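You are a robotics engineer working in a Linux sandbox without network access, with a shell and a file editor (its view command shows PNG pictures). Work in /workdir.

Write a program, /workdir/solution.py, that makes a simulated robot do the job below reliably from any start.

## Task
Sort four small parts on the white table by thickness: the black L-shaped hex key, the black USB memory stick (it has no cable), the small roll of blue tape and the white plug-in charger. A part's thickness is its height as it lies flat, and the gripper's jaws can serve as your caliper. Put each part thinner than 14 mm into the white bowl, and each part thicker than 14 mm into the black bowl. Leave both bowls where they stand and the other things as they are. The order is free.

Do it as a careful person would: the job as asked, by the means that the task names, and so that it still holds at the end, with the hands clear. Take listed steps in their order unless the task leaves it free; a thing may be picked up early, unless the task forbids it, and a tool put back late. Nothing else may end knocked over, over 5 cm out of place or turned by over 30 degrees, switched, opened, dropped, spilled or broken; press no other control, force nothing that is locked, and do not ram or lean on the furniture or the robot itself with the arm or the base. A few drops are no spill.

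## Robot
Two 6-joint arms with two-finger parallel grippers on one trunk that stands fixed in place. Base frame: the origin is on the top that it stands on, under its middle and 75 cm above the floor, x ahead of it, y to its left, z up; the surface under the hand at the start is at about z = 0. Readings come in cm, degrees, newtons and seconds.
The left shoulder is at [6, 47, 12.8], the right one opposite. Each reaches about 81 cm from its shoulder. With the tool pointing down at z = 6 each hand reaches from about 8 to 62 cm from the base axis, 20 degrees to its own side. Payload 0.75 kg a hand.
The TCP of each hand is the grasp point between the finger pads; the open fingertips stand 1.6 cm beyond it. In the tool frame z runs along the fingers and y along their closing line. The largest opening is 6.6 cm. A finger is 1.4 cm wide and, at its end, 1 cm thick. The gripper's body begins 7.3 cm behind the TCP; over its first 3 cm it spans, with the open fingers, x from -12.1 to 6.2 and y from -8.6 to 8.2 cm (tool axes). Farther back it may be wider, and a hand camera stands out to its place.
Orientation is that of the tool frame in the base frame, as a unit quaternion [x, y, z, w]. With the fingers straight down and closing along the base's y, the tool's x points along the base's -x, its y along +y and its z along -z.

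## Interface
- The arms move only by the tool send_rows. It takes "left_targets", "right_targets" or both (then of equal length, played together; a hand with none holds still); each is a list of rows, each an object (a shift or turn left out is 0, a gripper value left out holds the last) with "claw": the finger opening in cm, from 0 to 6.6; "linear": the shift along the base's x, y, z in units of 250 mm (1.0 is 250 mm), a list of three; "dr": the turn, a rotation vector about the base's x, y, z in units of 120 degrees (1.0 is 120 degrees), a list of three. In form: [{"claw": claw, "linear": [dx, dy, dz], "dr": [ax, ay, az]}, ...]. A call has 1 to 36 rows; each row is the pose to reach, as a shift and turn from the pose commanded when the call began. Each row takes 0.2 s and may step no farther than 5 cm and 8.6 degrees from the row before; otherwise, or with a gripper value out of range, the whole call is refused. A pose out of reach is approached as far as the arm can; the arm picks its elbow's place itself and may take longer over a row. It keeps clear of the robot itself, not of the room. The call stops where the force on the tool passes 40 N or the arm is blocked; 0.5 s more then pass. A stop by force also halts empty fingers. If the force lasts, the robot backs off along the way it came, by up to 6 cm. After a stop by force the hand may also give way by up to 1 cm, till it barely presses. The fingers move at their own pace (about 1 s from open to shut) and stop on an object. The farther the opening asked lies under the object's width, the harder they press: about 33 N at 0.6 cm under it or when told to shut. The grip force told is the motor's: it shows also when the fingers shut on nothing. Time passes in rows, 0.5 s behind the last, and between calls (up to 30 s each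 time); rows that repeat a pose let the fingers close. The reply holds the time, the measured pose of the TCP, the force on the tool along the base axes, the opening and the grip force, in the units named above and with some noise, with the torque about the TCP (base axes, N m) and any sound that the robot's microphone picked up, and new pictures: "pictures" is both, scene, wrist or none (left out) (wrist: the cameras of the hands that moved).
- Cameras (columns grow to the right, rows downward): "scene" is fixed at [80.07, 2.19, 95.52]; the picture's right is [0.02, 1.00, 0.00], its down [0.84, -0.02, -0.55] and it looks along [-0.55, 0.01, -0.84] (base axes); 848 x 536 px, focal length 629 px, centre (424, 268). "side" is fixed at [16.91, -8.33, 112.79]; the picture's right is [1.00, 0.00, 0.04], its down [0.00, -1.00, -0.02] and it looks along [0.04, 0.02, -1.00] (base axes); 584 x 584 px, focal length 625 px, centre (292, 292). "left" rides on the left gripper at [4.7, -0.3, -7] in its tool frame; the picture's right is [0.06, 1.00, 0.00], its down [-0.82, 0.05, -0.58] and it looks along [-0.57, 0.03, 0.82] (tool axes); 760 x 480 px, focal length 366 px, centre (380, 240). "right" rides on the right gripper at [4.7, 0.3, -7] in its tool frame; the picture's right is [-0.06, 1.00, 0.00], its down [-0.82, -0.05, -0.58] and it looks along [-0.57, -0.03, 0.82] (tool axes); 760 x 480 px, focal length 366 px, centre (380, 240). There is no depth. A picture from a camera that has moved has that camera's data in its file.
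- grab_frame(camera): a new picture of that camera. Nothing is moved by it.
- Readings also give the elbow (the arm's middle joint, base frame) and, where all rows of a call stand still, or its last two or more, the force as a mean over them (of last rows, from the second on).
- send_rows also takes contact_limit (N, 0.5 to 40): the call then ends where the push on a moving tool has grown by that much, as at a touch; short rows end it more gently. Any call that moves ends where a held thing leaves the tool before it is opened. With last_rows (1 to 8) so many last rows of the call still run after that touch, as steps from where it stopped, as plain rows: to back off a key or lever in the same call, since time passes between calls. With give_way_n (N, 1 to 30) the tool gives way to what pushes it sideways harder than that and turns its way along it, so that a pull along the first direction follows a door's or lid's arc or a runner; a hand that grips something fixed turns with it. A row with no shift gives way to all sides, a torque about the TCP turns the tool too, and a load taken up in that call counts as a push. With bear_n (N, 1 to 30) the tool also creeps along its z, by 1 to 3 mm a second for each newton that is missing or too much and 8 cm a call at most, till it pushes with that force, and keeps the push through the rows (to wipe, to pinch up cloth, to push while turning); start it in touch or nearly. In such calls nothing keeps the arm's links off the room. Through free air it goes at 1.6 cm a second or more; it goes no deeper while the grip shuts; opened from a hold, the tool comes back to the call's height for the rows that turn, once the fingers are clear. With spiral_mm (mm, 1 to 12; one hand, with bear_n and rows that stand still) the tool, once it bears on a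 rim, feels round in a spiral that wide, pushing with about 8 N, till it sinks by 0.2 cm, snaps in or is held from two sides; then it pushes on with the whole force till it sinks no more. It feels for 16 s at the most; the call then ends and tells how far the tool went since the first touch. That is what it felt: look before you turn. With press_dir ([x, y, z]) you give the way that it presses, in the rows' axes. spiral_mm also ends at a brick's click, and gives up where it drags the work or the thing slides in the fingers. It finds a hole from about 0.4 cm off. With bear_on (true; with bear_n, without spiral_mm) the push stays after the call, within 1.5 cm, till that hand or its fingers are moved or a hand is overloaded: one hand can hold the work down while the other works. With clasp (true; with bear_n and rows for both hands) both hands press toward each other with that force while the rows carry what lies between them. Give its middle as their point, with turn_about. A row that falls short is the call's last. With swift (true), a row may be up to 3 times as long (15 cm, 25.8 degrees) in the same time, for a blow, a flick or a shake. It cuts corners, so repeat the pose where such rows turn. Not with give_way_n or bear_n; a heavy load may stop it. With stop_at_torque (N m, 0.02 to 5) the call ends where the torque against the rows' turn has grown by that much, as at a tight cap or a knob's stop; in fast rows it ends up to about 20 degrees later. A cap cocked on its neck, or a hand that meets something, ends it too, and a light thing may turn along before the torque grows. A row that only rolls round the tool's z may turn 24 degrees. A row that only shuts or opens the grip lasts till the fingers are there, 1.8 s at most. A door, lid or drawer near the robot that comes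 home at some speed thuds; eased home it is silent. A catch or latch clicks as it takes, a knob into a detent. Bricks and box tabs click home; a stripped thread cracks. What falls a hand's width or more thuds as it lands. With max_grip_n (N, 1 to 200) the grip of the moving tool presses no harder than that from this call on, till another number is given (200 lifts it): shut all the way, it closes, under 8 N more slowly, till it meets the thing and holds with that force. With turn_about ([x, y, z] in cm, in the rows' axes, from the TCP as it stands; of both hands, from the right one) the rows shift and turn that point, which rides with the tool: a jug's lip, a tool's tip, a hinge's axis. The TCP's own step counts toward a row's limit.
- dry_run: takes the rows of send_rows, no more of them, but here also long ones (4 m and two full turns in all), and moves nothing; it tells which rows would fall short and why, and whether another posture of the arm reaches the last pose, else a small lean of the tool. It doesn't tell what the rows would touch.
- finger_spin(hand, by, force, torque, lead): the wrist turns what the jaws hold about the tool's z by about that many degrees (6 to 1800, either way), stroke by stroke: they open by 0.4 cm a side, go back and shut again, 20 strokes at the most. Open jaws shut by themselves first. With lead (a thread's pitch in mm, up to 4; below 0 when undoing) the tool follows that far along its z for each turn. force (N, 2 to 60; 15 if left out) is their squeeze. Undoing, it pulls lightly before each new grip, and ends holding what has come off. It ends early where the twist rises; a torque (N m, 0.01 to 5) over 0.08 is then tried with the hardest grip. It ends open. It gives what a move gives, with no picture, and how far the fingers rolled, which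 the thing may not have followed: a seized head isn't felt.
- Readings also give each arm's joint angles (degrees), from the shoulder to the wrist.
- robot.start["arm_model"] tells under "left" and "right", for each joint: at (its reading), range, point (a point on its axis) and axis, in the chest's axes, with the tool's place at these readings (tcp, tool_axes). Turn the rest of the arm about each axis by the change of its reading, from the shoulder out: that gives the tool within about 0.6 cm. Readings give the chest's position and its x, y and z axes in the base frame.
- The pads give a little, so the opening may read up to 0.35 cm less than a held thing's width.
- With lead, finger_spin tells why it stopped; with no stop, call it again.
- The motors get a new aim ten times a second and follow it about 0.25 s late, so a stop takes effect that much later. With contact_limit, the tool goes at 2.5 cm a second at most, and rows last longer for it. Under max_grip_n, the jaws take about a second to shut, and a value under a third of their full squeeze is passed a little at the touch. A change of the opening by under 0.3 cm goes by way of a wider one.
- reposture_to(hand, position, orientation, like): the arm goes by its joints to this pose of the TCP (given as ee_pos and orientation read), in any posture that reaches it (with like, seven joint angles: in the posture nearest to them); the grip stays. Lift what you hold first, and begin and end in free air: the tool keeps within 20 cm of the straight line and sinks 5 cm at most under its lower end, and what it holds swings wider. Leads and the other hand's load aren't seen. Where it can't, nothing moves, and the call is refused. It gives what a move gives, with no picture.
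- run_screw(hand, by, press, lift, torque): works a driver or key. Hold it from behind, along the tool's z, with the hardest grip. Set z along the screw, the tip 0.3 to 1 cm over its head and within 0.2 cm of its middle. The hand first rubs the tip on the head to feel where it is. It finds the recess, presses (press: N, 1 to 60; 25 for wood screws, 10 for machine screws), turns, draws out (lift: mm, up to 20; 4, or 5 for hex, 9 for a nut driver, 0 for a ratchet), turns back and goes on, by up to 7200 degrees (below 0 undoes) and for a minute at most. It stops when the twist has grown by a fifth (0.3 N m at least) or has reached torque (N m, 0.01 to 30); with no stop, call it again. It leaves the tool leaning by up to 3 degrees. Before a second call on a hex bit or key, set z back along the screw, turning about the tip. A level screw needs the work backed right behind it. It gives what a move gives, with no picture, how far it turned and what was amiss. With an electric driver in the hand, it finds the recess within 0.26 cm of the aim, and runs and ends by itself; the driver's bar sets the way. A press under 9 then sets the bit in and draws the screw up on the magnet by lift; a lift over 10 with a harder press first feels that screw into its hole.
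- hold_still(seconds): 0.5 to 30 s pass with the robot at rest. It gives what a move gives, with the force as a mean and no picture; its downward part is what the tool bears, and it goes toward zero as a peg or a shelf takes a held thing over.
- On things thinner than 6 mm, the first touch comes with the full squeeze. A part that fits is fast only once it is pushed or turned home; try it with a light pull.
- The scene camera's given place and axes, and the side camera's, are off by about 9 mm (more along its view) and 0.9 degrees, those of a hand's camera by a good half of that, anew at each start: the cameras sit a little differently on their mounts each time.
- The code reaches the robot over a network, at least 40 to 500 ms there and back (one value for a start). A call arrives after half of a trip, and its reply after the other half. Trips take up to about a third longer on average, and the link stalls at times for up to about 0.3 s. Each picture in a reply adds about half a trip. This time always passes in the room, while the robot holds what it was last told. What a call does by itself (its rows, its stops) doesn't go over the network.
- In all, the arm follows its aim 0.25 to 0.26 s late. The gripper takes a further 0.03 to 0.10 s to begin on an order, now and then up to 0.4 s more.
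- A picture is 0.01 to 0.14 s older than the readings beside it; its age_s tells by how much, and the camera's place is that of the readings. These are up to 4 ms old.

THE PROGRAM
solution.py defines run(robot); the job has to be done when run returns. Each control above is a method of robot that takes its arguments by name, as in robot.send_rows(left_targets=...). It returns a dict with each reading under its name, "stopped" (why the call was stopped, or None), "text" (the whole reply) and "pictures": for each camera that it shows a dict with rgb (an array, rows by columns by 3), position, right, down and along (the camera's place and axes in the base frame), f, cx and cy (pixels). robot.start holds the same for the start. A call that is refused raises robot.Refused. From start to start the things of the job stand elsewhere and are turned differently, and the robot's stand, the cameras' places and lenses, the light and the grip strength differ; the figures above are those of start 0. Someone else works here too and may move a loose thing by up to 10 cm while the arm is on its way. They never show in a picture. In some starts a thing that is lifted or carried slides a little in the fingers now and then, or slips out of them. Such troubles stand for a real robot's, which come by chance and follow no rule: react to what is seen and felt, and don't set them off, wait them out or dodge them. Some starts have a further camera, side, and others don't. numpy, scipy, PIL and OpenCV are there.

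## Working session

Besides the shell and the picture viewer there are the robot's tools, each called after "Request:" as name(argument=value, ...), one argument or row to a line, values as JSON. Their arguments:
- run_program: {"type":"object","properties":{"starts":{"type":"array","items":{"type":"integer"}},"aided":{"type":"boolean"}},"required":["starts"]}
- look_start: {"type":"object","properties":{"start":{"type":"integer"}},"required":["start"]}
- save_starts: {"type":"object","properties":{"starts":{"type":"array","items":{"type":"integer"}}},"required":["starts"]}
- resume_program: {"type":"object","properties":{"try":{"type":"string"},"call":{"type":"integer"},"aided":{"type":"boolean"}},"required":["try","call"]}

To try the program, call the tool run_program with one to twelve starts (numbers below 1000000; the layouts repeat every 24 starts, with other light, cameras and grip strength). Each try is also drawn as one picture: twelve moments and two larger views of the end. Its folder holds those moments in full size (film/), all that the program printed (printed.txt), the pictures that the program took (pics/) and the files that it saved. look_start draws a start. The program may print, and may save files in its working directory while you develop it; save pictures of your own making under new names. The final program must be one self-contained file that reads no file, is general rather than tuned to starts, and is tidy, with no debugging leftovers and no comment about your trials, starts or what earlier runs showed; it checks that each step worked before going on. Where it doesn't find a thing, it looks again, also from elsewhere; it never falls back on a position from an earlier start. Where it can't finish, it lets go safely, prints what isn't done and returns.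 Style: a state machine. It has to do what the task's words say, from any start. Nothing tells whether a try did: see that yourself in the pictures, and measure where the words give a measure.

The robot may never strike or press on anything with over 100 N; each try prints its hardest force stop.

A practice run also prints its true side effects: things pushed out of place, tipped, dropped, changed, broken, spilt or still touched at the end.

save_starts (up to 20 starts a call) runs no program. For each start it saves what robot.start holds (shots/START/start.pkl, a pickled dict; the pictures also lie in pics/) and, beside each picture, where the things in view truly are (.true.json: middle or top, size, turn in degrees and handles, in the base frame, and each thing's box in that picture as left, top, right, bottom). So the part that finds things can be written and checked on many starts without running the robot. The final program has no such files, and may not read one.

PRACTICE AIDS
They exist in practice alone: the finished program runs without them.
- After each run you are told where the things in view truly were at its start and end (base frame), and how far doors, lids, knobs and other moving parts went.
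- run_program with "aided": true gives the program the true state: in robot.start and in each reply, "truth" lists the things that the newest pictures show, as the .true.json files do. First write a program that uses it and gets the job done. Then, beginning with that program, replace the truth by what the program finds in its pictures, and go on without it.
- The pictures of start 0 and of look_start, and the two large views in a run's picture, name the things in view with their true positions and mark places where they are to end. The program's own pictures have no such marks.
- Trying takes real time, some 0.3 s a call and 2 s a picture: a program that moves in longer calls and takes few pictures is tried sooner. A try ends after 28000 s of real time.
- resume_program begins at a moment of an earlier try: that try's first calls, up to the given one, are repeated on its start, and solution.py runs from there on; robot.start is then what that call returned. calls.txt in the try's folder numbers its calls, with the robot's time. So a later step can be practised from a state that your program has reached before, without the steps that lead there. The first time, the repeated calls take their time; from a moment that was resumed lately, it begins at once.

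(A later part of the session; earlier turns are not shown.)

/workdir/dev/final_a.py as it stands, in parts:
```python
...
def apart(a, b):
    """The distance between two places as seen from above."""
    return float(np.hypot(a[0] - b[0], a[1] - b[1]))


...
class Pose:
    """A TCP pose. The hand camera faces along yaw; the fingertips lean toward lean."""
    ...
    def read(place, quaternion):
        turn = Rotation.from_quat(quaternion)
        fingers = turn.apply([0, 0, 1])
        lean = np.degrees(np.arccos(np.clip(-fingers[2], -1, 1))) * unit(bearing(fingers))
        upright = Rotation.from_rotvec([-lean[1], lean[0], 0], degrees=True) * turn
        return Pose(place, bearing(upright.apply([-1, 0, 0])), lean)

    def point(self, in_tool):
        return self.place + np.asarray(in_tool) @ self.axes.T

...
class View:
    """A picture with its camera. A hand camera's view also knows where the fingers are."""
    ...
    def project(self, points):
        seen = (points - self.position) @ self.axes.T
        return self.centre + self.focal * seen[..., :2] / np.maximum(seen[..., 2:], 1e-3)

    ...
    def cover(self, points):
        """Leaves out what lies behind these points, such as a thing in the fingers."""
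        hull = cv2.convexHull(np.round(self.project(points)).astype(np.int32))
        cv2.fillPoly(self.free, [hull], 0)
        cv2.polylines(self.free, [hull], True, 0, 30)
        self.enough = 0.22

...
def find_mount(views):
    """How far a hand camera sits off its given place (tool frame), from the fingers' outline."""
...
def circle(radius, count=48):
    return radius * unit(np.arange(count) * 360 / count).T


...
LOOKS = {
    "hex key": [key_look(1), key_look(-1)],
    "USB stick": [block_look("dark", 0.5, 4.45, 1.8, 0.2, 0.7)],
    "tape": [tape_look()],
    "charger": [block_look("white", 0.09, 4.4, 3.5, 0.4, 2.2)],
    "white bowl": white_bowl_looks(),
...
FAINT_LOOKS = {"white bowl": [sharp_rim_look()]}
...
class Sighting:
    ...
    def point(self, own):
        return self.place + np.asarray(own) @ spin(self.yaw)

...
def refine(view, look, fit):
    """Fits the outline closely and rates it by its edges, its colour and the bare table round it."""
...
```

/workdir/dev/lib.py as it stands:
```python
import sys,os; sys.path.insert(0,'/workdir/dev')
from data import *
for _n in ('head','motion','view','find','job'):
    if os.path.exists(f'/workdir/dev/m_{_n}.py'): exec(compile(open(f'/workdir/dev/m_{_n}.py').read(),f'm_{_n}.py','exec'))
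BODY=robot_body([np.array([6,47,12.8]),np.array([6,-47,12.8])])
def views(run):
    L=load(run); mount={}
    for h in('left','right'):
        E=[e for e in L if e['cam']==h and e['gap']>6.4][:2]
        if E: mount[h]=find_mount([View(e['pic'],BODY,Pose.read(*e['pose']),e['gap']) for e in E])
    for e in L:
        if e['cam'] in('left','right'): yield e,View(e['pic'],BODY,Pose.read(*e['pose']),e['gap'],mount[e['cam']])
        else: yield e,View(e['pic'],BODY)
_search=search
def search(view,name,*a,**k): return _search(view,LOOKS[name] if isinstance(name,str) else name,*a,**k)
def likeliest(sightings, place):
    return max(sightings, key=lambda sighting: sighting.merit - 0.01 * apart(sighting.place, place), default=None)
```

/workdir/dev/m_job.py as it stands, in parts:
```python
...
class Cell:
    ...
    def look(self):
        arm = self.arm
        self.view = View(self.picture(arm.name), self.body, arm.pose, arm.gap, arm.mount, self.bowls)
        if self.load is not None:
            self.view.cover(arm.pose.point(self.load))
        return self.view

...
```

```bash
cd /workdir && sed -n 800,1065p solution.py && cat dev/build.sh dev/ev_loaded.py dev/data.py
```

```text
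    def outside(self, place):
        return Post(place, self.rim - 2.5, self.rim, self.height)

    def wall(self, place):
        return Post(place, self.inner_foot, self.rim - 0.4, self.height, hollow=True)


BOWLS = {"white bowl": Bowl(7.5, 6.8, 1.1, 3.6), "black bowl": Bowl(8.55, 7.0, 0.7, 5.0)}


def bowl_for(thickness):
    return "white bowl" if thickness < LIMIT else "black bowl"


@dataclass
class Grasp:
    """One way to take a part, wherever it lies."""
    arm: Arm
    grip: Grip
    turn: float
    tilt: tuple
    gap: float

    @property
    def drags(self):
        return self.grip.width == 0

    @property
    def rise(self):
        """How high the upper fingertip meets the part when the lower one has touched the table."""
        return (self.gap + self.grip.width) / 2 * np.sin(np.radians(abs(self.tilt[1])))

    def depth(self, sighting):
        """How high above the part's foot the fingertips work."""
        return sighting.look.height if self.drags else 0.0

    def pose(self, sighting, height):
        """The hand on its way to the grip, with its fingertips at this height."""
        yaw = sighting.yaw + self.grip.across + self.turn
        pose = Pose(np.zeros(3), yaw, np.array(self.tilt, float) @ spin(yaw))
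        low = min(height, self.depth(sighting) + SHEER)
        return pose.shifted(np.r_[sighting.point(self.grip.point), low] - pose.point(TIPS)).backed(height - low)


class Cell:
    """The robot at its table: what is known to stand where, and how to get about and look."""

    def __init__(self, robot):
        self.robot = robot
        self.arms = [Arm(robot, "left"), Arm(robot, "right")]
        self.arm = self.arms[0]     # the arm at work; the other one is parked
        shoulders = [arm.shoulder for arm in self.arms]
        self.body, self.keep_out = robot_body(shoulders), keep_out(shoulders)
        self.looks = dict(LOOKS)    # how each thing may look by now
        self.known = {}             # each thing's latest sighting
        self.load = None            # the held part's outline (tool frame)
        self.view = None            # the latest view from a hand
        self.tried = []             # the poses of the looks that have not yet settled where a thing is
        self.fixed_views = []

    @property
    def bowls(self):
        """The known bowls as obstacles."""
        return [bowl.outside(self.known[name].place) for name, bowl in BOWLS.items() if name in self.known]

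    @property
    def cruise(self):
        """The height at which the hand clears the bowls, even if its load should swing down."""
        return CRUISE if self.load is None else max(CRUISE, 10 + np.linalg.norm(self.load - TIPS, axis=1).max())

    def bowls_near(self, place, reach):
        return [name for name in BOWLS if name in self.known and apart(self.known[name].place, place) < reach]

    def is_wedged(self, sighting):
        """Whether the part lies so near the robot's body or a bowl that it could catch there when lifted."""
        return min(distance(level(sighting.outline[:, :2], z), self.body + self.bowls).min() for z in (0, 6.5)) < 1.3

    def blindness(self, pose, points):
        """The share of the points that the body, or a bowl beside them, hides from the hand camera."""
        bowls = [bowl for bowl in self.bowls if apart(bowl.centre, points.mean(axis=0)) > 3.5]
        return hidden(pose.point(LENS), points[distance(points, bowls) > -0.5], self.body + bowls).sum() / len(points)

    def rim_in_view(self, pose, place, bowl):
        """The share of the bowl's rim that shows past the load, even if the hand sags and is a little off."""
        rim = level(place + circle(bowl.rim), bowl.height)
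        return min(self.view.would_see(pose.shifted([*off, -1]), rim) for off in circle(1.2, 4))

    def room(self, poses, gap):
        """For each pose, the room between the hand and the robot's own body."""
        return clearance(poses, hand_points(gap), self.keep_out)

    def tightness(self, poses, gap):
        return np.maximum(0, MARGIN - self.room(poses, gap))

    def crowding(self, poses, gap):
        """What it costs that the hand comes close to the body or to a bowl in any of these poses."""
        to_bowls = clearance(poses, hand_points(gap), self.bowls).min()
        return 4 * self.tightness(poses, gap).max() + 3 * max(0, 1.6 - to_bowls) + 8 * max(0, 0.6 - to_bowls)

    def route(self, arm, goal, shun=None):
        """Waypoints up, across and down to the goal, round the mast and not over the bowl to shun."""
        def via(x, y):
            roll, z = (arm.roll(up) + arm.roll(over)) / 2, (up.place[2] + over.place[2]) / 2
            return arm.eased(Pose([x, y, z], arm.heading(np.array([x, y])) + roll))

        def trouble(poses):
            strain = sum(max(0, arm.stretch(pose) - REACH - 1) for pose in poses)
            crossing = sum(max(0, BOWLS[shun].rim + 5 - apart(pose.place, self.known[shun].place))
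                           for pose in poses) if shun in self.known else 0
            return 10 * (self.tightness(poses, MAX_GAP).sum() + strain) + 2 * crossing

        def cost(waypoints):
            poses = arm.path(waypoints)
            return trouble(poses) + len(poses)

        up, over = (arm.eased(pose.at_least(self.cruise)) for pose in (arm.aim, goal))
        routes = [[up, over]]
        if trouble(arm.path(routes[0])) > trouble([up, over]) + 1:
            routes += [[up, via(x, y), over] for x in (14, 21, 28, 36, 44) for y in range(-36, 37, 9)]
        return min(routes, key=cost) + [goal]

    def in_reach(self, arm, goal, gap):
        """The robot judges by the present opening, so where the room is tight that is set first."""
        self.use(arm)
        if self.load is None and self.room([goal], MAX_GAP)[0] < AMPLE and abs(arm.gap - gap) > 0.3:
            arm.set_gap(gap)
        return arm.can_reach(self.route(arm, goal), gap)

    def travel(self, goal, gap=None, shun=None):
        """Goes to the goal; the fingers move only once the hand is up."""
        arm = self.arm
        if apart(arm.aim.place, goal.place) < 5 and abs(wrap(goal.yaw - arm.aim.yaw)) < 25:
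            arm.move(goal, gap=gap, step=2.5)
            return
        up, *across = self.route(arm, goal, shun)
        if up.place[2] > arm.aim.place[2] + 1:
            arm.move(up, step=3.0)
        arm.move(*across, gap=gap, step=4.0 if self.load is None else 3.0)

    def park(self):
        self.travel(Pose([30, self.arm.shoulder[1], 28], 0), gap=MAX_GAP)

    def use(self, arm):
        if arm is not self.arm:
            self.park()
            self.arm = arm

    def picture(self, camera):
        return self.robot.grab_frame(camera=camera)["pictures"][camera]

    def look(self):
        arm = self.arm
        self.view = View(self.picture(arm.name), self.body, arm.pose, arm.gap, arm.mount, self.bowls)
        if self.load is not None:
            self.view.cover(arm.pose.point(self.load))
        return self.view

    def calibrate(self):
        """Parks both arms and finds out where their cameras truly sit."""
        for self.arm in self.arms:
            views = [View(self.robot.start["pictures"][self.arm.name], self.body, self.arm.pose, self.arm.gap)]
            self.park()
            self.arm.mount = find_mount(views + [self.look()])

    def overlook(self):
        """Takes new pictures with the fixed cameras, with an empty hand out of their way."""
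        if self.load is None:
            self.park()
        self.fixed_views = [View(self.picture(camera), self.body, bowls=self.bowls)
                            for camera in ("scene", "side") if camera in self.robot.start["pictures"]]

    def leads(self, name, least=0.45):
        """Where the fixed cameras suggest that the thing is, the likeliest place first."""
        def support(lead):
            return lead.rating / 10 + sum(
                max((other.rating ** 2 for other in sightings if apart(other.place, lead.place) < 5), default=0)
                for sightings in found)

        found = [search(view, self.looks[name], *TABLE) for view in self.fixed_views]
        leads = []
        for lead in sorted(itertools.chain(*found), key=support, reverse=True):
            if lead.rating > least and all(apart(lead.place, other.place) > 5 for other in leads):
                leads.append(lead)
        return leads

    def arm_cost(self, arm, bowl):
        """How ill the arm suits work that ends at this bowl."""
        distance = apart(arm.shoulder, self.known[bowl].place) if bowl in self.known else 0
        return 0.15 * max(0, distance - 52) + 12 * (distance > FARTHEST) + 0.5 * (arm is not self.arm)

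    def look_at(self, place, height, bowl, shun=None):
        """Takes a picture of the place from a pose not yet tried; tells whether a hand could get there."""
        arms, offsets = self.arms, [(0.25 * height, 0), (0, 0)]
        if self.load is not None:       # the hand may step aside to see past its load
            arms, offsets = [self.arm], itertools.product((4, 6, 0), (0, 4, -4, 7, -7))
        options = []
        for arm, roll, (back, aside) in itertools.product(arms, (0, 45, -45, 90, -90, 135, -135), offsets):
            yaw = arm.heading(place) + roll
            pose = arm.eased(Pose(np.r_[place + [-back, aside] @ spin(yaw), max(height, self.cruise)], yaw))
            blind = self.blindness(pose, level(place + circle(3, 12), 1))
            if self.load is not None:
                blind += 3 * max(0, 0.34 - self.rim_in_view(pose, place, BOWLS[bowl]))
            repeats = sum(np.linalg.norm(pose.place - other.place) < 5 and abs(wrap(yaw - other.yaw)) < 30
                          for other in self.tried)
            cost = (3 * self.tightness([pose], MAX_GAP)[0] + 5 * blind + np.linalg.norm(pose.lean) / 10
                    + abs(roll) / 90 + abs(aside) / 12 + (back == 0) + 1.2 * repeats + self.arm_cost(arm, bowl))
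            if arm.stretch(pose) <= REACH:
                options.append((cost, arm, pose))
        for _, arm, pose in sorted(options, key=lambda option: option[0])[:6]:
            if self.in_reach(arm, pose, MAX_GAP):
                self.tried.append(pose)
                self.travel(pose, MAX_GAP if self.load is None else None, shun)
                self.look()
                return True
        return False

    def sight(self, name, place, reach, expected):
        """The likeliest sighting in the latest view; a faint likeness counts only where the thing is expected."""
        found = search(self.view, self.looks[name], place, reach)
        if expected and name in FAINT_LOOKS:
            found += search(self.view, FAINT_LOOKS[name], place, 3)
        return max(found, key=lambda sighting: sighting.merit - 0.01 * apart(sighting.place, place), default=None)

    def spot(self, name, place, height, bowl, lenient=False):
        """Looks for the thing round the place; what is not seen plainly gets a second, closer look."""
        for second in (False, True):
            if not self.look_at(place, height, bowl):
                return False
            best = self.sight(name, place, 11 if lenient else height, expected=height == CRUISE and not second)
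            if best is None or best.score < 0.62:
                return False
            if height == CRUISE and apart(best.place, place) < 7 and (best.plain or lenient and second):
                self.known[name], self.tried = best, []
                return True
            place, height = best.place, CRUISE
        return False

    def likely_places(self, name):
        """Where to look and from what height: where the thing was last, then at fresh leads."""
        if name in self.known:
            yield self.known[name].place, CRUISE
            yield self.known[name].place, HIGH
        self.overlook()
        for lead in self.leads(name)[:4]:
            yield lead.place, CRUISE

    def find(self, name, bowl):
        """Finds the thing with an empty hand's camera; bowl is where the hand has to go afterwards.

        After the likely places come the bowls' rims, which hide a part from the fixed cameras, a second
        look where it was, and at last the whole table.
        """
        last = [self.known[name].place] if name in self.known else []
        if any(self.spot(name, place, height, bowl) for place, height in self.likely_places(name)):
            return
        rims = [spot for each in self.bowls if name in PARTS for spot in each.centre + circle(each.top + 1, 6)]
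        for place in sorted(last + rims, key=lambda spot: apart(spot, (last + [MIDDLE])[0])):
            if self.spot(name, place, CRUISE, bowl, lenient=True):
                return
        for y, x in itertools.product((-34, -14, 8, 30), (14, 32, 50)):
            if self.spot(name, np.array([x, y], float), HIGH, bowl):
                return
        if name in PARTS:
            self.known.pop(name, None)
        raise Setback(f"the {name} was not found")

#!/bin/bash
cd /workdir
cat dev/m_head.py dev/m_motion.py dev/m_view.py dev/m_find.py dev/m_job.py > solution.py
if [ "$1" != final ]; then cat dev/wrap.py >> solution.py; echo "DROP_SIDE=${DROP_SIDE:-False}" >> solution.py; [ -n "$1" ] && cat "$1" >> solution.py; fi
python3 -c "import solution" && rm -rf __pycache__
from lib import *
NM={'white bowl':'cereal bowl','black bowl':'takeout bowl'}
S=pickle.load(open('/tmp/loaded.pkl','rb')); n=0; bad=0
for e in S:
    name='black bowl' if e['part'] in('tape','charger') else 'white bowl'
    P=Pose.read(*e['pose']); b=np.array(e['truth'][NM[name]]['centre'][:2]); rel=(b-P.place[:2])@spin(-P.yaw)
    if P.place[2]>20 or np.linalg.norm(rel-[4,0])>7: continue
    pic=dict(e['pic'],rgb=cv2.imdecode(e['pic']['rgb'],1))
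    v=View(pic,BODY,P,e['gap'],e['mount']); v.cover(P.point(e['load']))
    f=search(v,name,P.place[:2]+4*unit(P.yaw),(16,16)); n+=1
    if not f or not f[0].plain or apart(f[0].place,b)>3:
        bad+=1
        t=[refine(v,l,np.r_[b,0,1]) for l in LOOKS[name]]
        print(e['run'],e['i'],e['part'],'rel',rel.round(1),'found',['%.2f s%.2f e%.1f'%(x.score,x.seen,apart(x.place,b)) for x in f[:2]],'at truth',['%.2f s%.2f e%.1f c%.2f'%(x.score,x.seen,apart(x.place,b),colour_fit(v,x.look,np.r_[x.place,0,1])) for x in t])
print(bad,'of',n)
import pickle,cv2,numpy as np,json,glob
def load(run):
    L=pickle.load(open(f'runs/{run}/log.pkl','rb'))
    for e in L: e['pic']['rgb']=cv2.imdecode(e['pic']['rgb'],1); e['run']=run
    return L
def grid(ims,n,scale=1.0,name='dev/m0.jpg'):
    h=max(i.shape[0] for i in ims); w=max(i.shape[1] for i in ims)
    ims=[cv2.copyMakeBorder(i,0,h-i.shape[0],0,w-i.shape[1],0) for i in ims]
    while len(ims)%n: ims.append(np.zeros_like(ims[0]))
    G=np.vstack([np.hstack(ims[i:i+n]) for i in range(0,len(ims),n)])
    if scale!=1: G=cv2.resize(G,None,fx=scale,fy=scale,interpolation=cv2.INTER_AREA)
    cv2.imwrite(name,G,[1,90])
```

```bash
cd /workdir && cat dev/wrap.py dev/lib.py; sed -n 56,345p solution.py; ls runs | tail -60 | tr '\n' ' '
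```

```text
# ---- development wrapper (never part of the final file) ----
import pickle as _pk, time as _tm
def run(robot):
    LOG=[]; TR=[]; T={t['name']:t for t in robot.start.get('truth',[])}
    NM={'hex key':'hex key','USB stick':'usb stick','tape':'insulating tape','charger':'usb charger','white bowl':'cereal bowl','black bowl':'takeout bowl'}
    class R:
        start=robot.start; Refused=robot.Refused; n=0; t=0
        def __getattr__(s,k):
            f=getattr(robot,k)
            def g(**kw):
                r=f(**kw); R.n+=1; R.t=r.get('time_s',R.t)
                for t in r.get('truth') or []: T[t['name']]=t
                if k=='dry_run' and 'fall short' in r['text']: TR.append('      #dry: '+r['text'][:160])
                if k=='send_rows':
                    h=S.cell.arm.name
                    TR.append('      #%d t%.0f %s %s g%.2f F%s %s'%(R.n,R.t,h[0],np.round(r[h+'_ee_pos'],2).tolist(),r[h+'_finger_gap'],np.round(r[h+'_force']).tolist(),r['stopped'] or ''))
                    if 'sound' in r['text'] or 'thud' in r['text']: TR.append('    SOUND '+[l for l in r['text'].split('\n') if 'sound' in l or 'thud' in l][0][:200])
                return r
            return g
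    if DROP_SIDE: R.start=dict(robot.start,pictures={k:v for k,v in robot.start['pictures'].items() if k!='side'})
    S=Sorter(R()); c=S.cell
    pic=c.picture
    def picture(cam):
        p=pic(cam); a=c.arm
        LOG.append(dict(i=len(LOG),tag=cur[0],part=S.part,cam=cam,pic=dict(p,rgb=cv2.imencode('.jpg',p['rgb'],[1,97,cv2.IMWRITE_JPEG_SAMPLING_FACTOR,cv2.IMWRITE_JPEG_SAMPLING_FACTOR_444])[1]),truth=dict(T),pose=(a.reply[a.name+'_ee_pos'],a.reply[a.name+'_orientation']),gap=a.gap,mount=a.mount,load=c.load,found=[]))
        return p
    c.picture=picture; cur=['']
    se=search
    def search2(view,looks,*a,**k):
        name=next((n for n in LOOKS if looks and LOOKS[n][0] is looks[0]),'white bowl')
        if not looks: return []
        f=se(view,looks,*a,**k); t=T.get(NM[name])
        tp=np.array(t['centre'][:2])+np.array({'hex key':[0,-1.5],'USB stick':[-.65,0],'charger':[-.75,0]}.get(name,[0,0]))@spin(t['yaw']) if t else np.zeros(2)
        TR.append('    p%d %s %s: '%(len(LOG)-1,'wrist' if view.hand else 'fixed',name)+' '.join('[L%d %.2f s%.2f e%s]'%([l is x.look for l in looks].index(True),x.score,x.seen,np.round(x.place-tp,1).tolist()) for x in f[:2]))
        if view.hand and f: LOG[-1]['found'].append((name,f[0].outline,f[0].score))
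        return f
    globals()['search']=search2
    tk=track
    def track2(view,last,reach):
        x=tk(view,last,reach)
        TR.append('    p%d track %s: [%.2f s%.2f d%s]'%(len(LOG)-1,last.look.channel+('B' if last.look.is_bowl else ''),x.score,x.seen,np.round(x.place-last.place,1).tolist()))
        if not last.look.is_bowl: LOG[-1]['found'].append(('t',x.outline,x.score))
        return x
    globals()['track']=track2
    sb=area_in_bowl
    def sb2(view,bowl,part):
        x=sb(view,bowl,part); TR.append('    p%d inbowl %s %.1f'%(len(LOG)-1,part,x)); return x
    globals()['area_in_bowl']=sb2
    for st in State:
        n=st.name.lower()
        if hasattr(S,n):
            def w(f=getattr(S,n),n=n):
                cur[0]=n; TR.append('%s %s #%d t%.0f'%(n.upper(),S.part,R.n,R.t))
                try: r=f()
                except Setback as e: TR.append('  SETBACK %s'%e); raise
                if n=='approach': g=S.grasp; TR.append('    grasp %s pt%s roll%.0f tilt%s gap%.1f cost%.1f'%(g.arm.name,np.round(g.grip.point,1).tolist(),g.arm.roll(g.arm.aim),g.tilt,g.gap,c.grasp_cost(g,S.sighting)))
                return r
            setattr(S,n,w)
    t0=_tm.process_time()
    try: S.run()
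    finally:
        _pk.dump(LOG,open('log.pkl','wb')); open('trace.txt','w').write('\n'.join(TR)+'\n')
        print('cpu %.0f pics %d'%(_tm.process_time()-t0,len(LOG)))
import sys,os; sys.path.insert(0,'/workdir/dev')
from data import *
for _n in ('head','motion','view','find','job'):
    if os.path.exists(f'/workdir/dev/m_{_n}.py'): exec(compile(open(f'/workdir/dev/m_{_n}.py').read(),f'm_{_n}.py','exec'))
BODY=robot_body([np.array([6,47,12.8]),np.array([6,-47,12.8])])
def views(run):
    L=load(run); mount={}
    for h in('left','right'):
        E=[e for e in L if e['cam']==h and e['gap']>6.4][:2]
        if E: mount[h]=find_mount([View(e['pic'],BODY,Pose.read(*e['pose']),e['gap']) for e in E])
    for e in L:
        if e['cam'] in('left','right'): yield e,View(e['pic'],BODY,Pose.read(*e['pose']),e['gap'],mount[e['cam']])
        else: yield e,View(e['pic'],BODY)
_search=search
def search(view,name,*a,**k): return _search(view,LOOKS[name] if isinstance(name,str) else name,*a,**k)
def likeliest(sightings, place):
    return max(sightings, key=lambda sighting: sighting.merit - 0.01 * apart(sighting.place, place), default=None)
    place: np.ndarray
    yaw: float
    lean: np.ndarray = field(default_factory=lambda: np.zeros(2))

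    def __post_init__(self):
        self.place = np.array(self.place, float)
        self.turn = (Rotation.from_rotvec([self.lean[1], -self.lean[0], 0], degrees=True)
                     * Rotation.from_rotvec([0, 0, self.yaw], degrees=True) * FINGERS_DOWN)
        self.axes = self.turn.as_matrix()

    @staticmethod
    def read(place, quaternion):
        turn = Rotation.from_quat(quaternion)
        fingers = turn.apply([0, 0, 1])
        lean = np.degrees(np.arccos(np.clip(-fingers[2], -1, 1))) * unit(bearing(fingers))
        upright = Rotation.from_rotvec([-lean[1], lean[0], 0], degrees=True) * turn
        return Pose(place, bearing(upright.apply([-1, 0, 0])), lean)

    def point(self, in_tool):
        return self.place + np.asarray(in_tool) @ self.axes.T

    def shifted(self, by):
        return Pose(self.place + by, self.yaw, self.lean)

    def raised(self, by):
        return self.shifted([0, 0, by])

    def at_least(self, height):
        return self.raised(max(0.0, height - self.place[2]))

    @property
    def slant(self):
        """The level shift for each cm that the hand rises when it backs out along its fingers."""
        return self.axes[:2, 2] / self.axes[2, 2]

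    def backed(self, rise):
        return self.shifted(np.r_[self.slant, 1] * max(0.0, rise))

    def tip_height(self, gap):
        """The height of the lowest corner of the fingertips."""
        corners = [TIPS + (x, y, 0) for x in (-0.4, 0.4) for y in (-gap / 2, gap / 2)]
        return float(self.point(corners)[:, 2].min())


def hand_points(gap):
    """Points on the skin of the fingers, the rail, the camera mounts and the wrist (tool frame)."""
    points = []
    for z, width, thickness in ((1.6, 0.5, 0.3), (0, 0.8, 1.0), (-2.5, 1.4, 1.8), (-5, 2.0, 2.6)):
        points += [(x, side * (gap / 2 + y), z)
                   for x in (-width, width) for side in (-1, 1) for y in (0, thickness)]
    points += itertools.product((-3, 0, 3), (-8.6, -6, -3, 0, 3, 6, 8.6), (-7.5, -10.3))
    points += itertools.product((-12.1, -9, -6), (-3, 0, 3), (-8.5, -12))
    points += itertools.product((4.6, 6.2), (-1.2, 1.2), (-7, -9))
    points += itertools.product((-3, 3), (-3, 3), (-14, -20))
    return np.array(points, float)


@dataclass
class Post:
    """An upright round obstacle; its radius runs from foot to top."""
    centre: np.ndarray
    foot: float
    top: float
    height: float
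    hollow: bool = False

    def distance(self, points):
        radial = np.linalg.norm(points[..., :2] - self.centre, axis=-1)
        wall = np.array([self.top - self.foot, self.height])
        offset = np.stack([radial - self.foot, points[..., 2]], axis=-1)
        along = np.clip(offset @ wall / (wall @ wall), 0, 1)
        to_wall = np.linalg.norm(offset - along[..., None] * wall, axis=-1)
        if self.hollow:
            return to_wall
        inside = offset[..., 0] < wall[0] * np.clip(points[..., 2] / self.height, 0, 1)
        return np.where(inside, np.maximum(points[..., 2] - self.height, -to_wall), to_wall)


@dataclass
class Rod:
    """An obstacle round a line segment."""
    start: np.ndarray
    end: np.ndarray
    radius: float

    def distance(self, points):
        line = self.end - self.start
        along = np.clip((points - self.start) @ line / (line @ line), 0, 1)
        return np.linalg.norm(points - self.start - along[..., None] * line, axis=-1) - self.radius


def robot_body(shoulders):
    """The robot's fixed parts: the mast with its foot, and the arms' bases."""
    body = [Post(np.zeros(2), 4.9, 4.9, 4.5), Post(np.zeros(2), 4.2, 2.2, 10.5),
            Rod(np.array([0, 0, 8.0]), np.array([-17, 0, 60.0]), 1.8)]
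    for shoulder in shoulders:
        body += [Post(shoulder[:2], 10.0, 10.0, 1.0), Post(shoulder[:2], 7.0, 7.0, 9.0),
                 Post(shoulder[:2], 7.0, 4.0, 17.0)]
    return body


def keep_out(shoulders):
    """What the hand has to stay clear of: the body, and a wider drum round each arm's base."""
    return robot_body(shoulders) + [Post(shoulder[:2], 11.5, 11.5, 8.5) for shoulder in shoulders]


def distance(points, obstacles):
    return np.min([np.full(points.shape[:-1], 99.0)] + [each.distance(points) for each in obstacles], axis=0)


def clearance(poses, points, obstacles):
    """For each pose, the least distance from these tool-frame points to any obstacle."""
    return distance(np.array([pose.point(points) for pose in poses]), obstacles).min(axis=1)


def hidden(eye, points, obstacles, margin=0.0):
    """Which of the points an obstacle, grown by the margin, hides from the eye."""
    rays = points + np.geomspace(0.003, 1, 40)[:, None, None] * (eye - points)
    return np.any(distance(rays, obstacles) < margin, axis=0)


# --------------------------------------------------------------------------------------
# One arm
# --------------------------------------------------------------------------------------

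class Setback(Exception):
    """A step did not work out."""


class Arm:
    def __init__(self, robot, name):
        self.robot, self.name = robot, name
        start = robot.start
        self.shoulder = np.add(start["arm_model"][name]["point"][1], start["chest position"])
        self.reply = start
        self.aim = self.pose            # the pose last commanded
        self.mount = np.zeros(3)        # how far the camera sits off its given place (tool frame)

    @property
    def pose(self):
        return Pose.read(self.reply[self.name + "_ee_pos"], self.reply[self.name + "_orientation"])

    @property
    def gap(self):
        return self.reply[self.name + "_finger_gap"]

    @property
    def force(self):
        """The upward force on the tool, the joints' friction included."""
        return self.reply[self.name + "_force"][2]

    def heading(self, place):
        return bearing(place[:2] - self.shoulder[:2])

    def roll(self, pose):
        return wrap(pose.yaw - self.heading(pose.place))

    def stretch(self, pose):
        return float(np.linalg.norm(pose.point(WRIST) - self.shoulder))

    def eased(self, pose):
        """The pose, with the fingers leaning outward as far as the reach demands."""
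        outward = unit(self.heading(pose.place))
        while self.stretch(pose) > REACH and pose.lean @ outward < 40:
            pose = Pose(pose.place, pose.yaw, pose.lean + 3 * outward)
        return pose

    def between(self, a, b, step):
        """Evenly spaced poses after a up to b, swinging round the shoulder."""
        def polar(pose):
            heading = self.heading(pose.place)
            return np.r_[apart(pose.place, self.shoulder), heading, pose.place[2],
                         self.roll(pose), pose.lean @ spin(-heading)]

        first, change = polar(a), polar(b) - polar(a)
        arc = np.radians(change[1]) * max(first[0], first[0] + change[0])
        length = np.linalg.norm([change[0], arc, change[2]])
        turn = abs(change[1] + change[3]) + np.linalg.norm(change[4:]) + 0.7 * abs(change[1])
        count = int(np.ceil(max(length / step, turn / 8.0, 1)))
        poses = []
        for share in np.arange(1, count + 1) / count:
            radius, heading, z, roll, *lean = first + share * change
            place = np.r_[self.shoulder[:2] + radius * unit(heading), z]
            poses.append(Pose(place, heading + roll, lean @ spin(heading)))
        return poses

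    def path(self, waypoints, step=4.0):
        corners = [self.aim, *waypoints]
        return [pose for a, b in zip(corners, corners[1:]) for pose in self.between(a, b, step)]

    def rows(self, poses, gap):
        claw = {} if gap is None else {"claw": float(np.clip(gap, 0, MAX_GAP))}
        rows = [{"linear": ((pose.place - self.aim.place) / 25).tolist(),
                 "dr": ((pose.turn * self.aim.turn.inv()).as_rotvec(degrees=True) / 120).tolist(),
                 **claw} for pose in poses]
        return {self.name + "_targets": rows}

    def send(self, poses, gap=None, **options):
        """Plays the poses, in calls short enough to turn by less than half a turn."""
        for first in range(0, len(poses), 21):
            batch = poses[first:first + 21]
            try:
                self.reply = self.robot.send_rows(**self.rows(batch, gap), **options)
            except self.robot.Refused as refusal:
                raise Setback(f"a move was refused: {refusal}") from refusal
            if self.reply["stopped"] or "out of reach" in self.reply["text"]:
                self.aim = self.pose
                raise Setback(f"a move ended early: {self.reply['stopped'] or 'out of reach'}")
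            self.aim = batch[-1]
        if np.linalg.norm(self.aim.place - self.pose.place) > 3.5:
            self.aim = self.pose

    def move(self, *waypoints, gap=None, step=4.0):
        poses = self.path(waypoints, step)
        self.send(poses + poses[-1:], gap)

    def nudge(self, target, gap=None):
        """Moves by the difference between the target and the measured pose."""
        now = self.pose
        self.move(Pose(self.aim.place + target.place - now.place,
                       self.aim.yaw + wrap(target.yaw - now.yaw),
                       self.aim.lean + target.lean - now.lean), gap=gap, step=1.5)

    def set_gap(self, gap):
        self.send([self.aim] * 2, gap)

    def touch(self, target):
        """Sinks toward the target in small steps till the fingertips rest; returns their height.

        They rest when the hand lags behind a step and the upward force passes the joints' friction.
        That friction also holds the hand off its line, so on the way it waits to be back on it.
        """
        fine = np.interp(apart(target.place, self.shoulder), (18, 40), (0.18, 0.3))
        friction, slowed, waits = 6.0, False, 0
        while True:
            before = self.pose.place
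            above = before[2] - target.place[2]
            if above < -1.2:
                raise Setback("the fingertips met nothing")
            step = 0.7 if above > 1.3 and not slowed else fine
            free = above > 0.6 and not slowed
            off_line = (target.backed(above - SHEER).place - before)[:2]
            if free and waits < 5 and np.linalg.norm(off_line) > 0.5:
                waits += 1
                self.move(self.aim.shifted([*0.8 * off_line, 0]))
                continue
            aside = 0.7 * free * (target.backed(above - step - SHEER).place - before)[:2]
            self.move(self.aim.shifted([*aside, -step]))
            sunk = before[2] - self.pose.place[2]
            slowed = sunk < 0.75 * step and self.force > friction + 2
            if sunk < 0.35 * step and self.force > friction + 6:
                height = self.pose.tip_height(self.gap)
                self.ease_off(0.6 * fine)
                return height
            if sunk > 0.9 * step:
                friction = max(friction, self.force)

    def ease_off(self, step):
        """Takes the push off the fingertips without lifting them."""
        rest = self.pose.place[2]
        for _ in range(5):
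            self.move(self.aim.raised(step))
            if self.force < 1.5 or self.pose.place[2] > rest + 0.05:
                break

    def wipe(self, shift):
        """Moves level by the shift, bearing down lightly on what the fingertips rest on."""
        shares = np.r_[0, 0, 0, np.linspace(0, 1, 14), 1]
        self.send([self.aim.shifted([*share * shift, 0]) for share in shares], bear_n=5, press_dir=[0, 0, -1])
        self.aim = self.pose.raised(-1.5)       # bearing down has sunk the command by about this much

    def can_reach(self, waypoints, gap):
        """Asks the robot whether it can run through these poses without meeting itself."""
        way, last = self.path(waypoints[:-1], 12.0), self.between([self.aim, *waypoints][-2], waypoints[-1], 2.0)
        poses = [pose for run, most in ((way, 26), (last, 10)) for pose in run[::-(len(run) // most + 1)][::-1]]
        try:
            return "fall short" not in self.robot.dry_run(**self.rows(poses, gap))["text"]
        except self.robot.Refused:
            return False


# --------------------------------------------------------------------------------------
# Pictures
# --------------------------------------------------------------------------------------

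def sample(image, pixels, border=cv2.BORDER_REPLICATE):
    """The image's values at these pixels (column, row)."""
    where = np.clip(pixels, -9, 9999).astype(np.float32).reshape(-1, pixels.shape[-2], 2)
    values = cv2.remap(image, where, None, cv2.INTER_LINEAR, borderMode=border)
    return values.reshape(pixels.shape[:-1] + image.shape[2:])
036_start148 036_start149 036_start150 036_start151 036_start152 036_start153 036_start154 036_start155 036_start156 036_start157 036_start165 036_start168 037_start150 037_start152 037_start158 037_start159 037_start160 037_start161 037_start162 037_start163 037_start164 037_start166 037_start167 037_start169 038_start150 038_start170 038_start171 038_start172 038_start173 038_start174 038_start175 038_start176 038_start177 038_start178 038_start179 038_start180 039_start1000 039_start1001 039_start1002 039_start1003 039_start1004 039_start1005 039_start1006 039_start1007 039_start1008 039_start1009 039_start1010 039_start1011 040_start1012 040_start1013 040_start1014 040_start1015 040_start1016 040_start1017 040_start1018 040_start1019 040_start1020 040_start1021 040_start1022 040_start1023 
```

```bash
cd /workdir && cat > dev/replay.py <<'E'
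"""Rebuild hand views of a plain run from its saved pictures."""
from lib import *
def cam(run,n):
    c=json.load(open(f'/workdir/runs/{run}/pics/{n}.json'))
    c['rgb']=cv2.imread(f'/workdir/runs/{run}/pics/{n}.png')[...,::-1]
    return c
def hand_of(c,side):
    s=1 if side=='right' else -1
    M=np.array([[-0.06*s,1,0],[-0.82,-0.05*s,-0.58],[-0.57,-0.03*s,0.82]])
    A=np.array([c['right'],c['down'],c['along']])
    R=Rotation.from_matrix(A.T@M)
    p=np.array(c['position'])-R.apply([4.7,0.3*s,-7])
    return Pose.read(p,R.as_quat())
if __name__=='__main__':
    run='040_start1023'
    cs=[cam(run,n) for n in('000_right','005_right')]
    mount=find_mount([View(c,BODY,hand_of(c,'right'),6.6) for c in cs]); print(mount)
    top=LOOKS['USB stick'][0].upper
    for n,pl in(('202_right',(31.8,-13.6)),('205_right',(31.8,-13.6))):
        c=cam(run,n); P=hand_of(c,'right'); print(n,P.place.round(1),round(P.yaw))
        v=View(c,BODY,P,1.7,mount)
        load=np.r_[np.c_[top[:,:2],0.9+0*top[:,0]],np.c_[top[:,:2],1.6+0*top[:,0]]]
        v.cover(P.point(load))
        f=search(v,'white bowl',np.array(pl),11); g=search(v,FAINT_LOOKS['white bowl'],np.array(pl),3)
        for x in f[:4]+g[:3]: print('  ',x.look.channel,x.place.round(1),'score %.2f seen %.2f merit %.2f'%(x.score,x.seen,x.merit))
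        im=c['rgb'][...,::-1].copy(); im[v.free<.5]=im[v.free<.5]//2+np.array([60,0,0],np.uint8)
        for x,col in zip(sorted(f+g,key=lambda s:-s.merit)[:2],((0,0,255),(0,160,0))):
            for u,w in v.project(x.outline): cv2.circle(im,(int(u),int(w)),1,col,-1)
        cv2.imwrite(f'/tmp/r_{n}.png',im)
    cv2.imwrite('/tmp/r.png',np.hstack([cv2.imread(f'/tmp/r_{n}_right.png') for n in(202,205)]))
E
cd dev && python3 replay.py
```

```text
[-0.76416667  0.2625      0.23916667]
202_right [ 23.1 -18.2  15.6] 59
   cream [ 32.4 -12.7] score 1.00 seen 0.23 merit 1.16
   white [ 32.4 -12.9] score 0.97 seen 0.25 merit 1.14
   cream [ 32.  -13.6] score 0.91 seen 0.33 merit 1.12
   cream [ 28.6 -13.9] score 0.67 seen 0.35 merit 0.84
   edge [ 32.1 -13.1] score 1.00 seen 0.26 merit 1.19
205_right [ 23.  -18.1  28.7] 59
   cream [ 27.1 -13.8] score 0.89 seen 0.54 merit 1.24
   cream [ 27.6 -15.1] score 0.78 seen 0.58 merit 1.10
   cream [ 30.7 -15.4] score 0.80 seen 0.35 merit 1.01
   white [ 31.7 -12.8] score 0.85 seen 0.19 merit 0.97
   edge [ 31.6 -12.4] score 0.85 seen 0.19 merit 0.97
```

View /tmp/r.png

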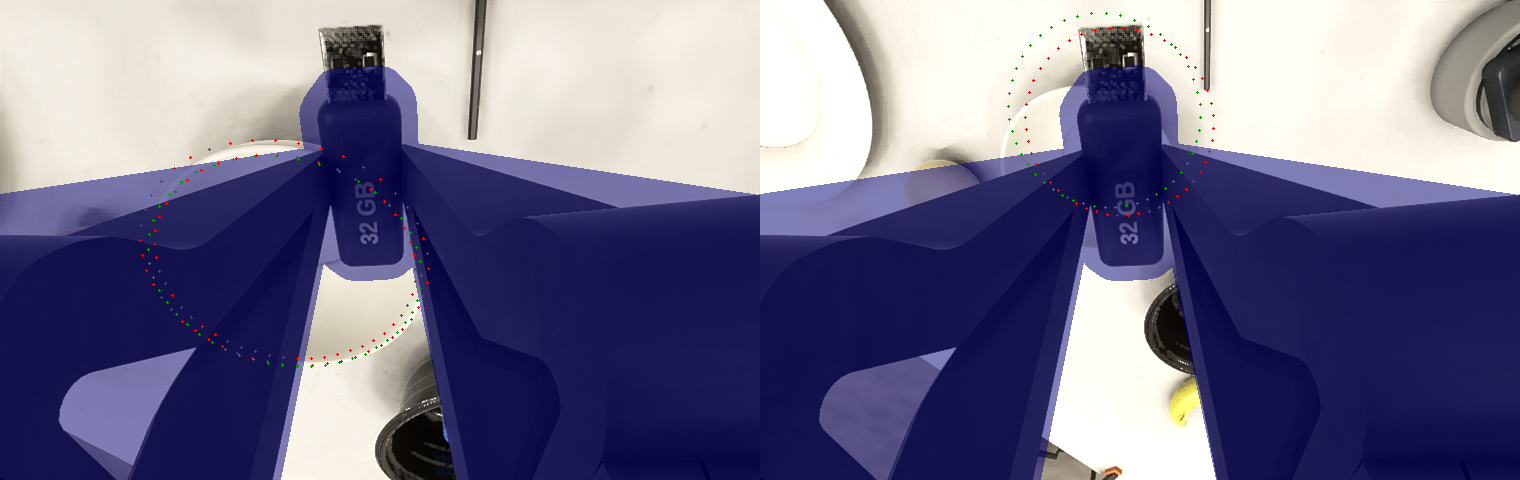

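```bash
cd /workdir/dev && python3 - <<'E'
from replay import *
run='040_start1023'
cs=[cam(run,n) for n in('000_right','005_right')]
mount=find_mount([View(c,BODY,hand_of(c,'right'),6.6) for c in cs])
c=cam(run,'154_right'); P=hand_of(c,'right'); v=View(c,BODY,P,6.6,mount)
f=search(v,'white bowl',np.array([31.8,-13.6]),10,3)
im=c['rgb'][...,::-1].copy(); im[v.free<.5]=im[v.free<.5]//2+np.array([60,0,0],np.uint8)
for x in f: print(x.look.channel,x.place.round(1),'score %.2f seen %.2f merit %.2f'%(x.score,x.seen,x.merit))
for x,col in zip(f[:2],((0,0,255),(0,160,0))):
    for u,w in v.project(x.outline): cv2.circle(im,(int(u),int(w)),2,col,-1)
cv2.imwrite('/tmp/r.png',im)
E
```

```text
cream [ 25.2 -13.8] score 0.84 seen 0.46 merit 1.12
white [ 24.8 -13.9] score 0.62 seen 0.46 merit 0.82
white [ 21.7 -13.4] score 0.41 seen 0.75 merit 0.61
cream [24.2 -3.9] score 0.31 seen 0.58 merit 0.45
cream [26.2 -4. ] score 0.24 seen 0.50 merit 0.33
```

View /tmp/r.png

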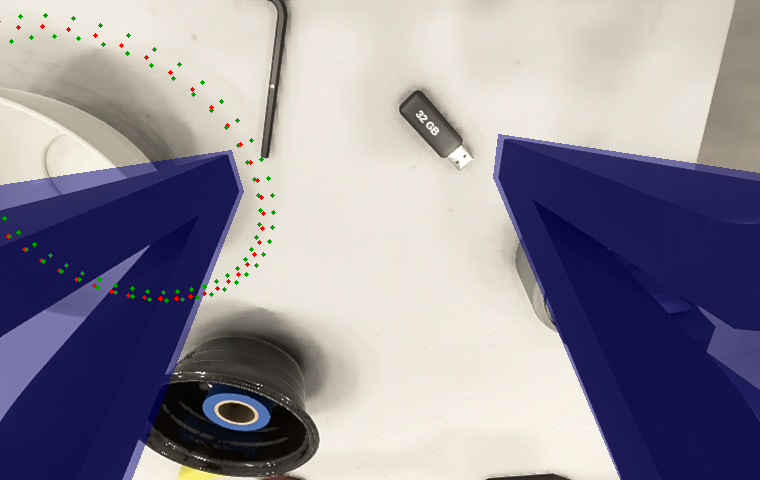

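```bash
cd /workdir && ls runs/*/log.pkl | wc -l; nproc; cat dev/collect.py dev/ev_bowl.py dev/res.py | head -120; python3 - <<'E'
import pickle,glob,numpy as np
n=0
for f in sorted(glob.glob('/workdir/runs/*/log.pkl')):
    try: L=pickle.load(open(f,'rb'))
    except Exception as e: continue
    T=[e['truth'] for e in L if isinstance(e,dict) and e.get('truth')]
    if not T: continue
    n+=1
    for nm in('cereal bowl','takeout bowl'):
        P=np.array([t[nm]['centre'][:2] for t in T if nm in t])
        if len(P)>1:
            d=np.linalg.norm(np.diff(P,axis=0),axis=1)
            if d.max()>1.0: print(f.split('/')[-2],nm,d.max().round(1),L[int(d.argmax())+1].get('tag'),L[int(d.argmax())+1].get('part'))
print(n,'runs with truth')
E
```

```text
154
2

import pickle
def run(robot):
    arms={h:Arm(robot,h) for h in('left','right')}
    body=robot_body([a.shoulder for a in arms.values()])
    log=[]
    T={t['name']:t for t in robot.start['truth']}
    def snap(a,tag,cam=None):
        r=robot.grab_frame(camera=cam or a.name)
        for t in r['truth']: T[t['name']]=t
        p=r['pictures'][cam or a.name]
        log.append(dict(tag=tag,cam=cam or a.name,pic=dict(p,rgb=cv2.imencode('.png',p['rgb'])[1]),truth=dict(T),pose=(a.reply[a.name+'_ee_pos'],a.reply[a.name+'_orientation']),gap=a.gap,keys=list(r)))
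    def park(a): a.move(Pose(np.r_[a.aim.place[:2],max(a.aim.place[2],24)],a.aim.yaw,a.aim.lean),Pose([30,a.shoulder[1],28],0),gap=6.6)
    for a in arms.values(): park(a); snap(a,'park')
    snap(a,'park','scene'); snap(a,'park','side')
    cur=None
    for n in('hex key','usb stick','insulating tape','cereal bowl','usb charger','takeout bowl'):
        c=np.array(T[n]['centre']); a=arms['left' if c[1]>-3 or n=='usb charger' and c[1]>-8 else 'right']
        if cur is not None and cur is not a: park(cur)
        cur=a
        try:
            if 'bowl' in n:
                th=a.heading(c); 
                for lean in(0,15,30):
                    g=Pose([c[0],c[1],14],th,lean*unit(th))
                    if a.stretch(g)<58: break
                a.move(Pose(np.r_[a.aim.place[:2],16],a.aim.yaw,a.aim.lean),g.shifted(np.r_[-6*unit(th),3]),gap=1.5); snap(a,n+' far')
                a.move(g); snap(a,n+' near'); snap(a,n+' near','scene'); continue
            best=None
            for yaw in T[n]['yaw']+np.array([0,180,90,270] if n in('hex key','insulating tape') else [0,180]):
                for lean in (0,15):
                    g=Pose([c[0],c[1],5],yaw,lean*unit(a.heading(c)))
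                    cl=clearance([g,g.raised(10)],hand_points(6.6),body)
                    cost=abs(a.roll(g))/100+3*max(0,3-cl)+lean/10+10*(a.stretch(g.raised(10))>58.5)+10*(abs(a.roll(g))>160)
                    if best is None or cost<best[0]: best=cost,g,cl
            g=best[1]; print(n,a.name,np.round(best[0],1),best[2],a.roll(g))
            via=Pose(np.r_[g.place[:2]+[8,0],18],g.yaw,g.lean)
            a.move(Pose(np.r_[a.aim.place[:2]+[3,0],max(18,a.aim.place[2])],a.aim.yaw,a.aim.lean),via,g.raised(10).shifted(np.r_[-2*unit(g.yaw),0]),gap=6.6); snap(a,n+' 15')
            a.move(g.raised(4).shifted(np.r_[-1*unit(g.yaw),0])); snap(a,n+' 9')
            gap={'hex key':2.4,'usb stick':4,'insulating tape':3,'usb charger':6}[n]
            a.move(g.raised(0.7),gap=gap); snap(a,n+' 5')
            e=[np.round(a.pose.place-g.raised(.7).place,2)]
            for i in range(3):
                a.nudge(g.raised(.7)); e.append(np.round(a.pose.place-g.raised(.7).place,2))
            print('  settle',*e)
            a.move(g.raised(12))
        except Blocked as b: print(n,'blocked',b)
    park(cur)
    print(log[0]['keys'])
    pickle.dump(log,open('log.pkl','wb'))
from lib import *
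from ev_fixed import N
for run in sys.argv[1:]:
  for e in load(run):
    if e['tag'] in('confirm','survey') and e['cam'] in('left','right') and e['found']:
        v=View(e['pic'],BODY,Pose.read(*e['pose']),e['gap'],e['mount']); n,o,sc=e['found'][0]
        if n not in BOWLS or sc<.74: continue
        b=search(v,n,o.mean(0)[:2],(3,3))[0]; c=e['truth'][N[n]]['centre']
        print(run,e['i'],n,*['%s%s %.1f'%(p[:3],'*' if apart(e['truth'][N[p]]['centre'],c)<7 else ' ',area_in_bowl(v,b,LOOKS[p][0].channel)) for p in (PARTS[2:] if n[0]=='w' else PARTS[:2])])
import sys,glob,re,pickle,numpy as np
for d in sorted(glob.glob('runs/%s_start*'%sys.argv[1]),key=lambda s:int(s.split('start')[1])):
    L=[l.strip() for l in open(d+'/printed.txt')]
    th=[re.search(r'(\d+) mm thick',l).group(1) for l in L if 'mm thick' in l]
    rest=[l.replace('; the commanded pose is now the measured one','').replace('a move ended early: ','').replace('(the readings are from after the stop)','')[:110] for l in L if 'mm thick' not in l and l!='all four parts are sorted']
    print(d[5:],'/'.join(th),'OK' if 'all four parts are sorted' in L else 'FAIL',' | '.join(rest))
013_start10 takeout bowl 1.4 confirm tape
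013_start14 takeout bowl 1.0 confirm charger
025_start118 takeout bowl 6.6 find charger
026_start121 takeout bowl 1.0 confirm charger
027_start118 cereal bowl 1.0 confirm USB stick
027_start120 cereal bowl 1.4 confirm USB stick
027_start121 cereal bowl 1.7 confirm USB stick
028_start118 takeout bowl 6.7 find charger
028_start120 takeout bowl 1.4 confirm charger
028_start121 cereal bowl 2.9 confirm USB stick
028_start122 cereal bowl 10.0 carry hex key
029_start120 cereal bowl 2.5 confirm USB stick
029_start122 takeout bowl 1.9 confirm charger
029_start123 cereal bowl 2.1 confirm USB stick
029_start123 takeout bowl 1.3 confirm charger
029_start124 cereal bowl 2.3 confirm USB stick
029_start125 takeout bowl 1.3 confirm charger
029_start126 cereal bowl 2.4 confirm USB stick
030_start120 cereal bowl 5.8 approach charger
030_start122 takeout bowl 1.6 confirm charger
030_start123 cereal bowl 2.0 confirm USB stick
030_start127 cereal bowl 5.2 confirm USB stick
030_start128 cereal bowl 1.1 inspect USB stick
030_start128 takeout bowl 1.1 confirm charger
030_start129 cereal bowl 5.3 confirm USB stick
030_start129 takeout bowl 2.9 confirm charger
034_start141 takeout bowl 1.0 confirm tape
034_start147 takeout bowl 9.0 find charger
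036_start168 takeout bowl 6.0 find charger
153 runs with truth
```

```bash
cd /workdir/dev && cat > ev_shadow.py <<'E'
from lib import *
import multiprocessing as mp
cv2.setNumThreads(1)
RIM=FAINT_LOOKS['white bowl'][0]
def sharp(view,x):
    out=[]
    fit=np.r_[x.place,0,1]
    pixel=np.linalg.norm(np.r_[x.place,6.7]-view.position)/view.focal
    r=refine(view,RIM,fit)
    return r.score,r.seen,apart(r.place,x.place)
def one(f):
    rows=[]
    try: L=pickle.load(open(f,'rb'))
    except Exception: return rows
    for e in L:
        if not isinstance(e,dict) or e.get('cam') not in('left','right') or 'mount' not in e or 'cereal bowl' not in (e.get('truth') or {}): continue
        if e['tag'] not in('find','carry','confirm','survey'): continue
        P=Pose.read(*e['pose']); b=np.array(e['truth']['cereal bowl']['centre'][:2])
        if apart(P.place,b)>28 or P.place[2]<12: continue
        pic=dict(e['pic'],rgb=cv2.imdecode(e['pic']['rgb'],1))
        v=View(pic,BODY,P,e['gap'],e['mount'])
        if e.get('load') is not None: v.cover(P.point(e['load']))
        for k,x in enumerate(search(v,'white bowl',b,10,3)):
            if x.score>0.62:
                rows.append(dict(run=f.split('/')[-2],i=e['i'],tag=e['tag'],z=P.place[2],loaded=e.get('load') is not None,k=k,ch=x.look.channel,score=x.score,seen=x.seen,err=apart(x.place,b),sharp=sharp(v,x),far=apart(P.place,b)))
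    return rows
if __name__=='__main__':
    F=sorted(glob.glob('/workdir/runs/0[23]*/log.pkl'))
    with mp.Pool(2) as p: R=[r for rows in p.imap(one,F) for r in rows]
    pickle.dump(R,open('/tmp/shadow.pkl','wb')); print(len(F),len(R))
E
time OMP_NUM_THREADS=1 timeout 570 python3 ev_shadow.py
```

```text
122 3306
real	2m19.125s
user	4m15.117s
sys	0m7.908s
```

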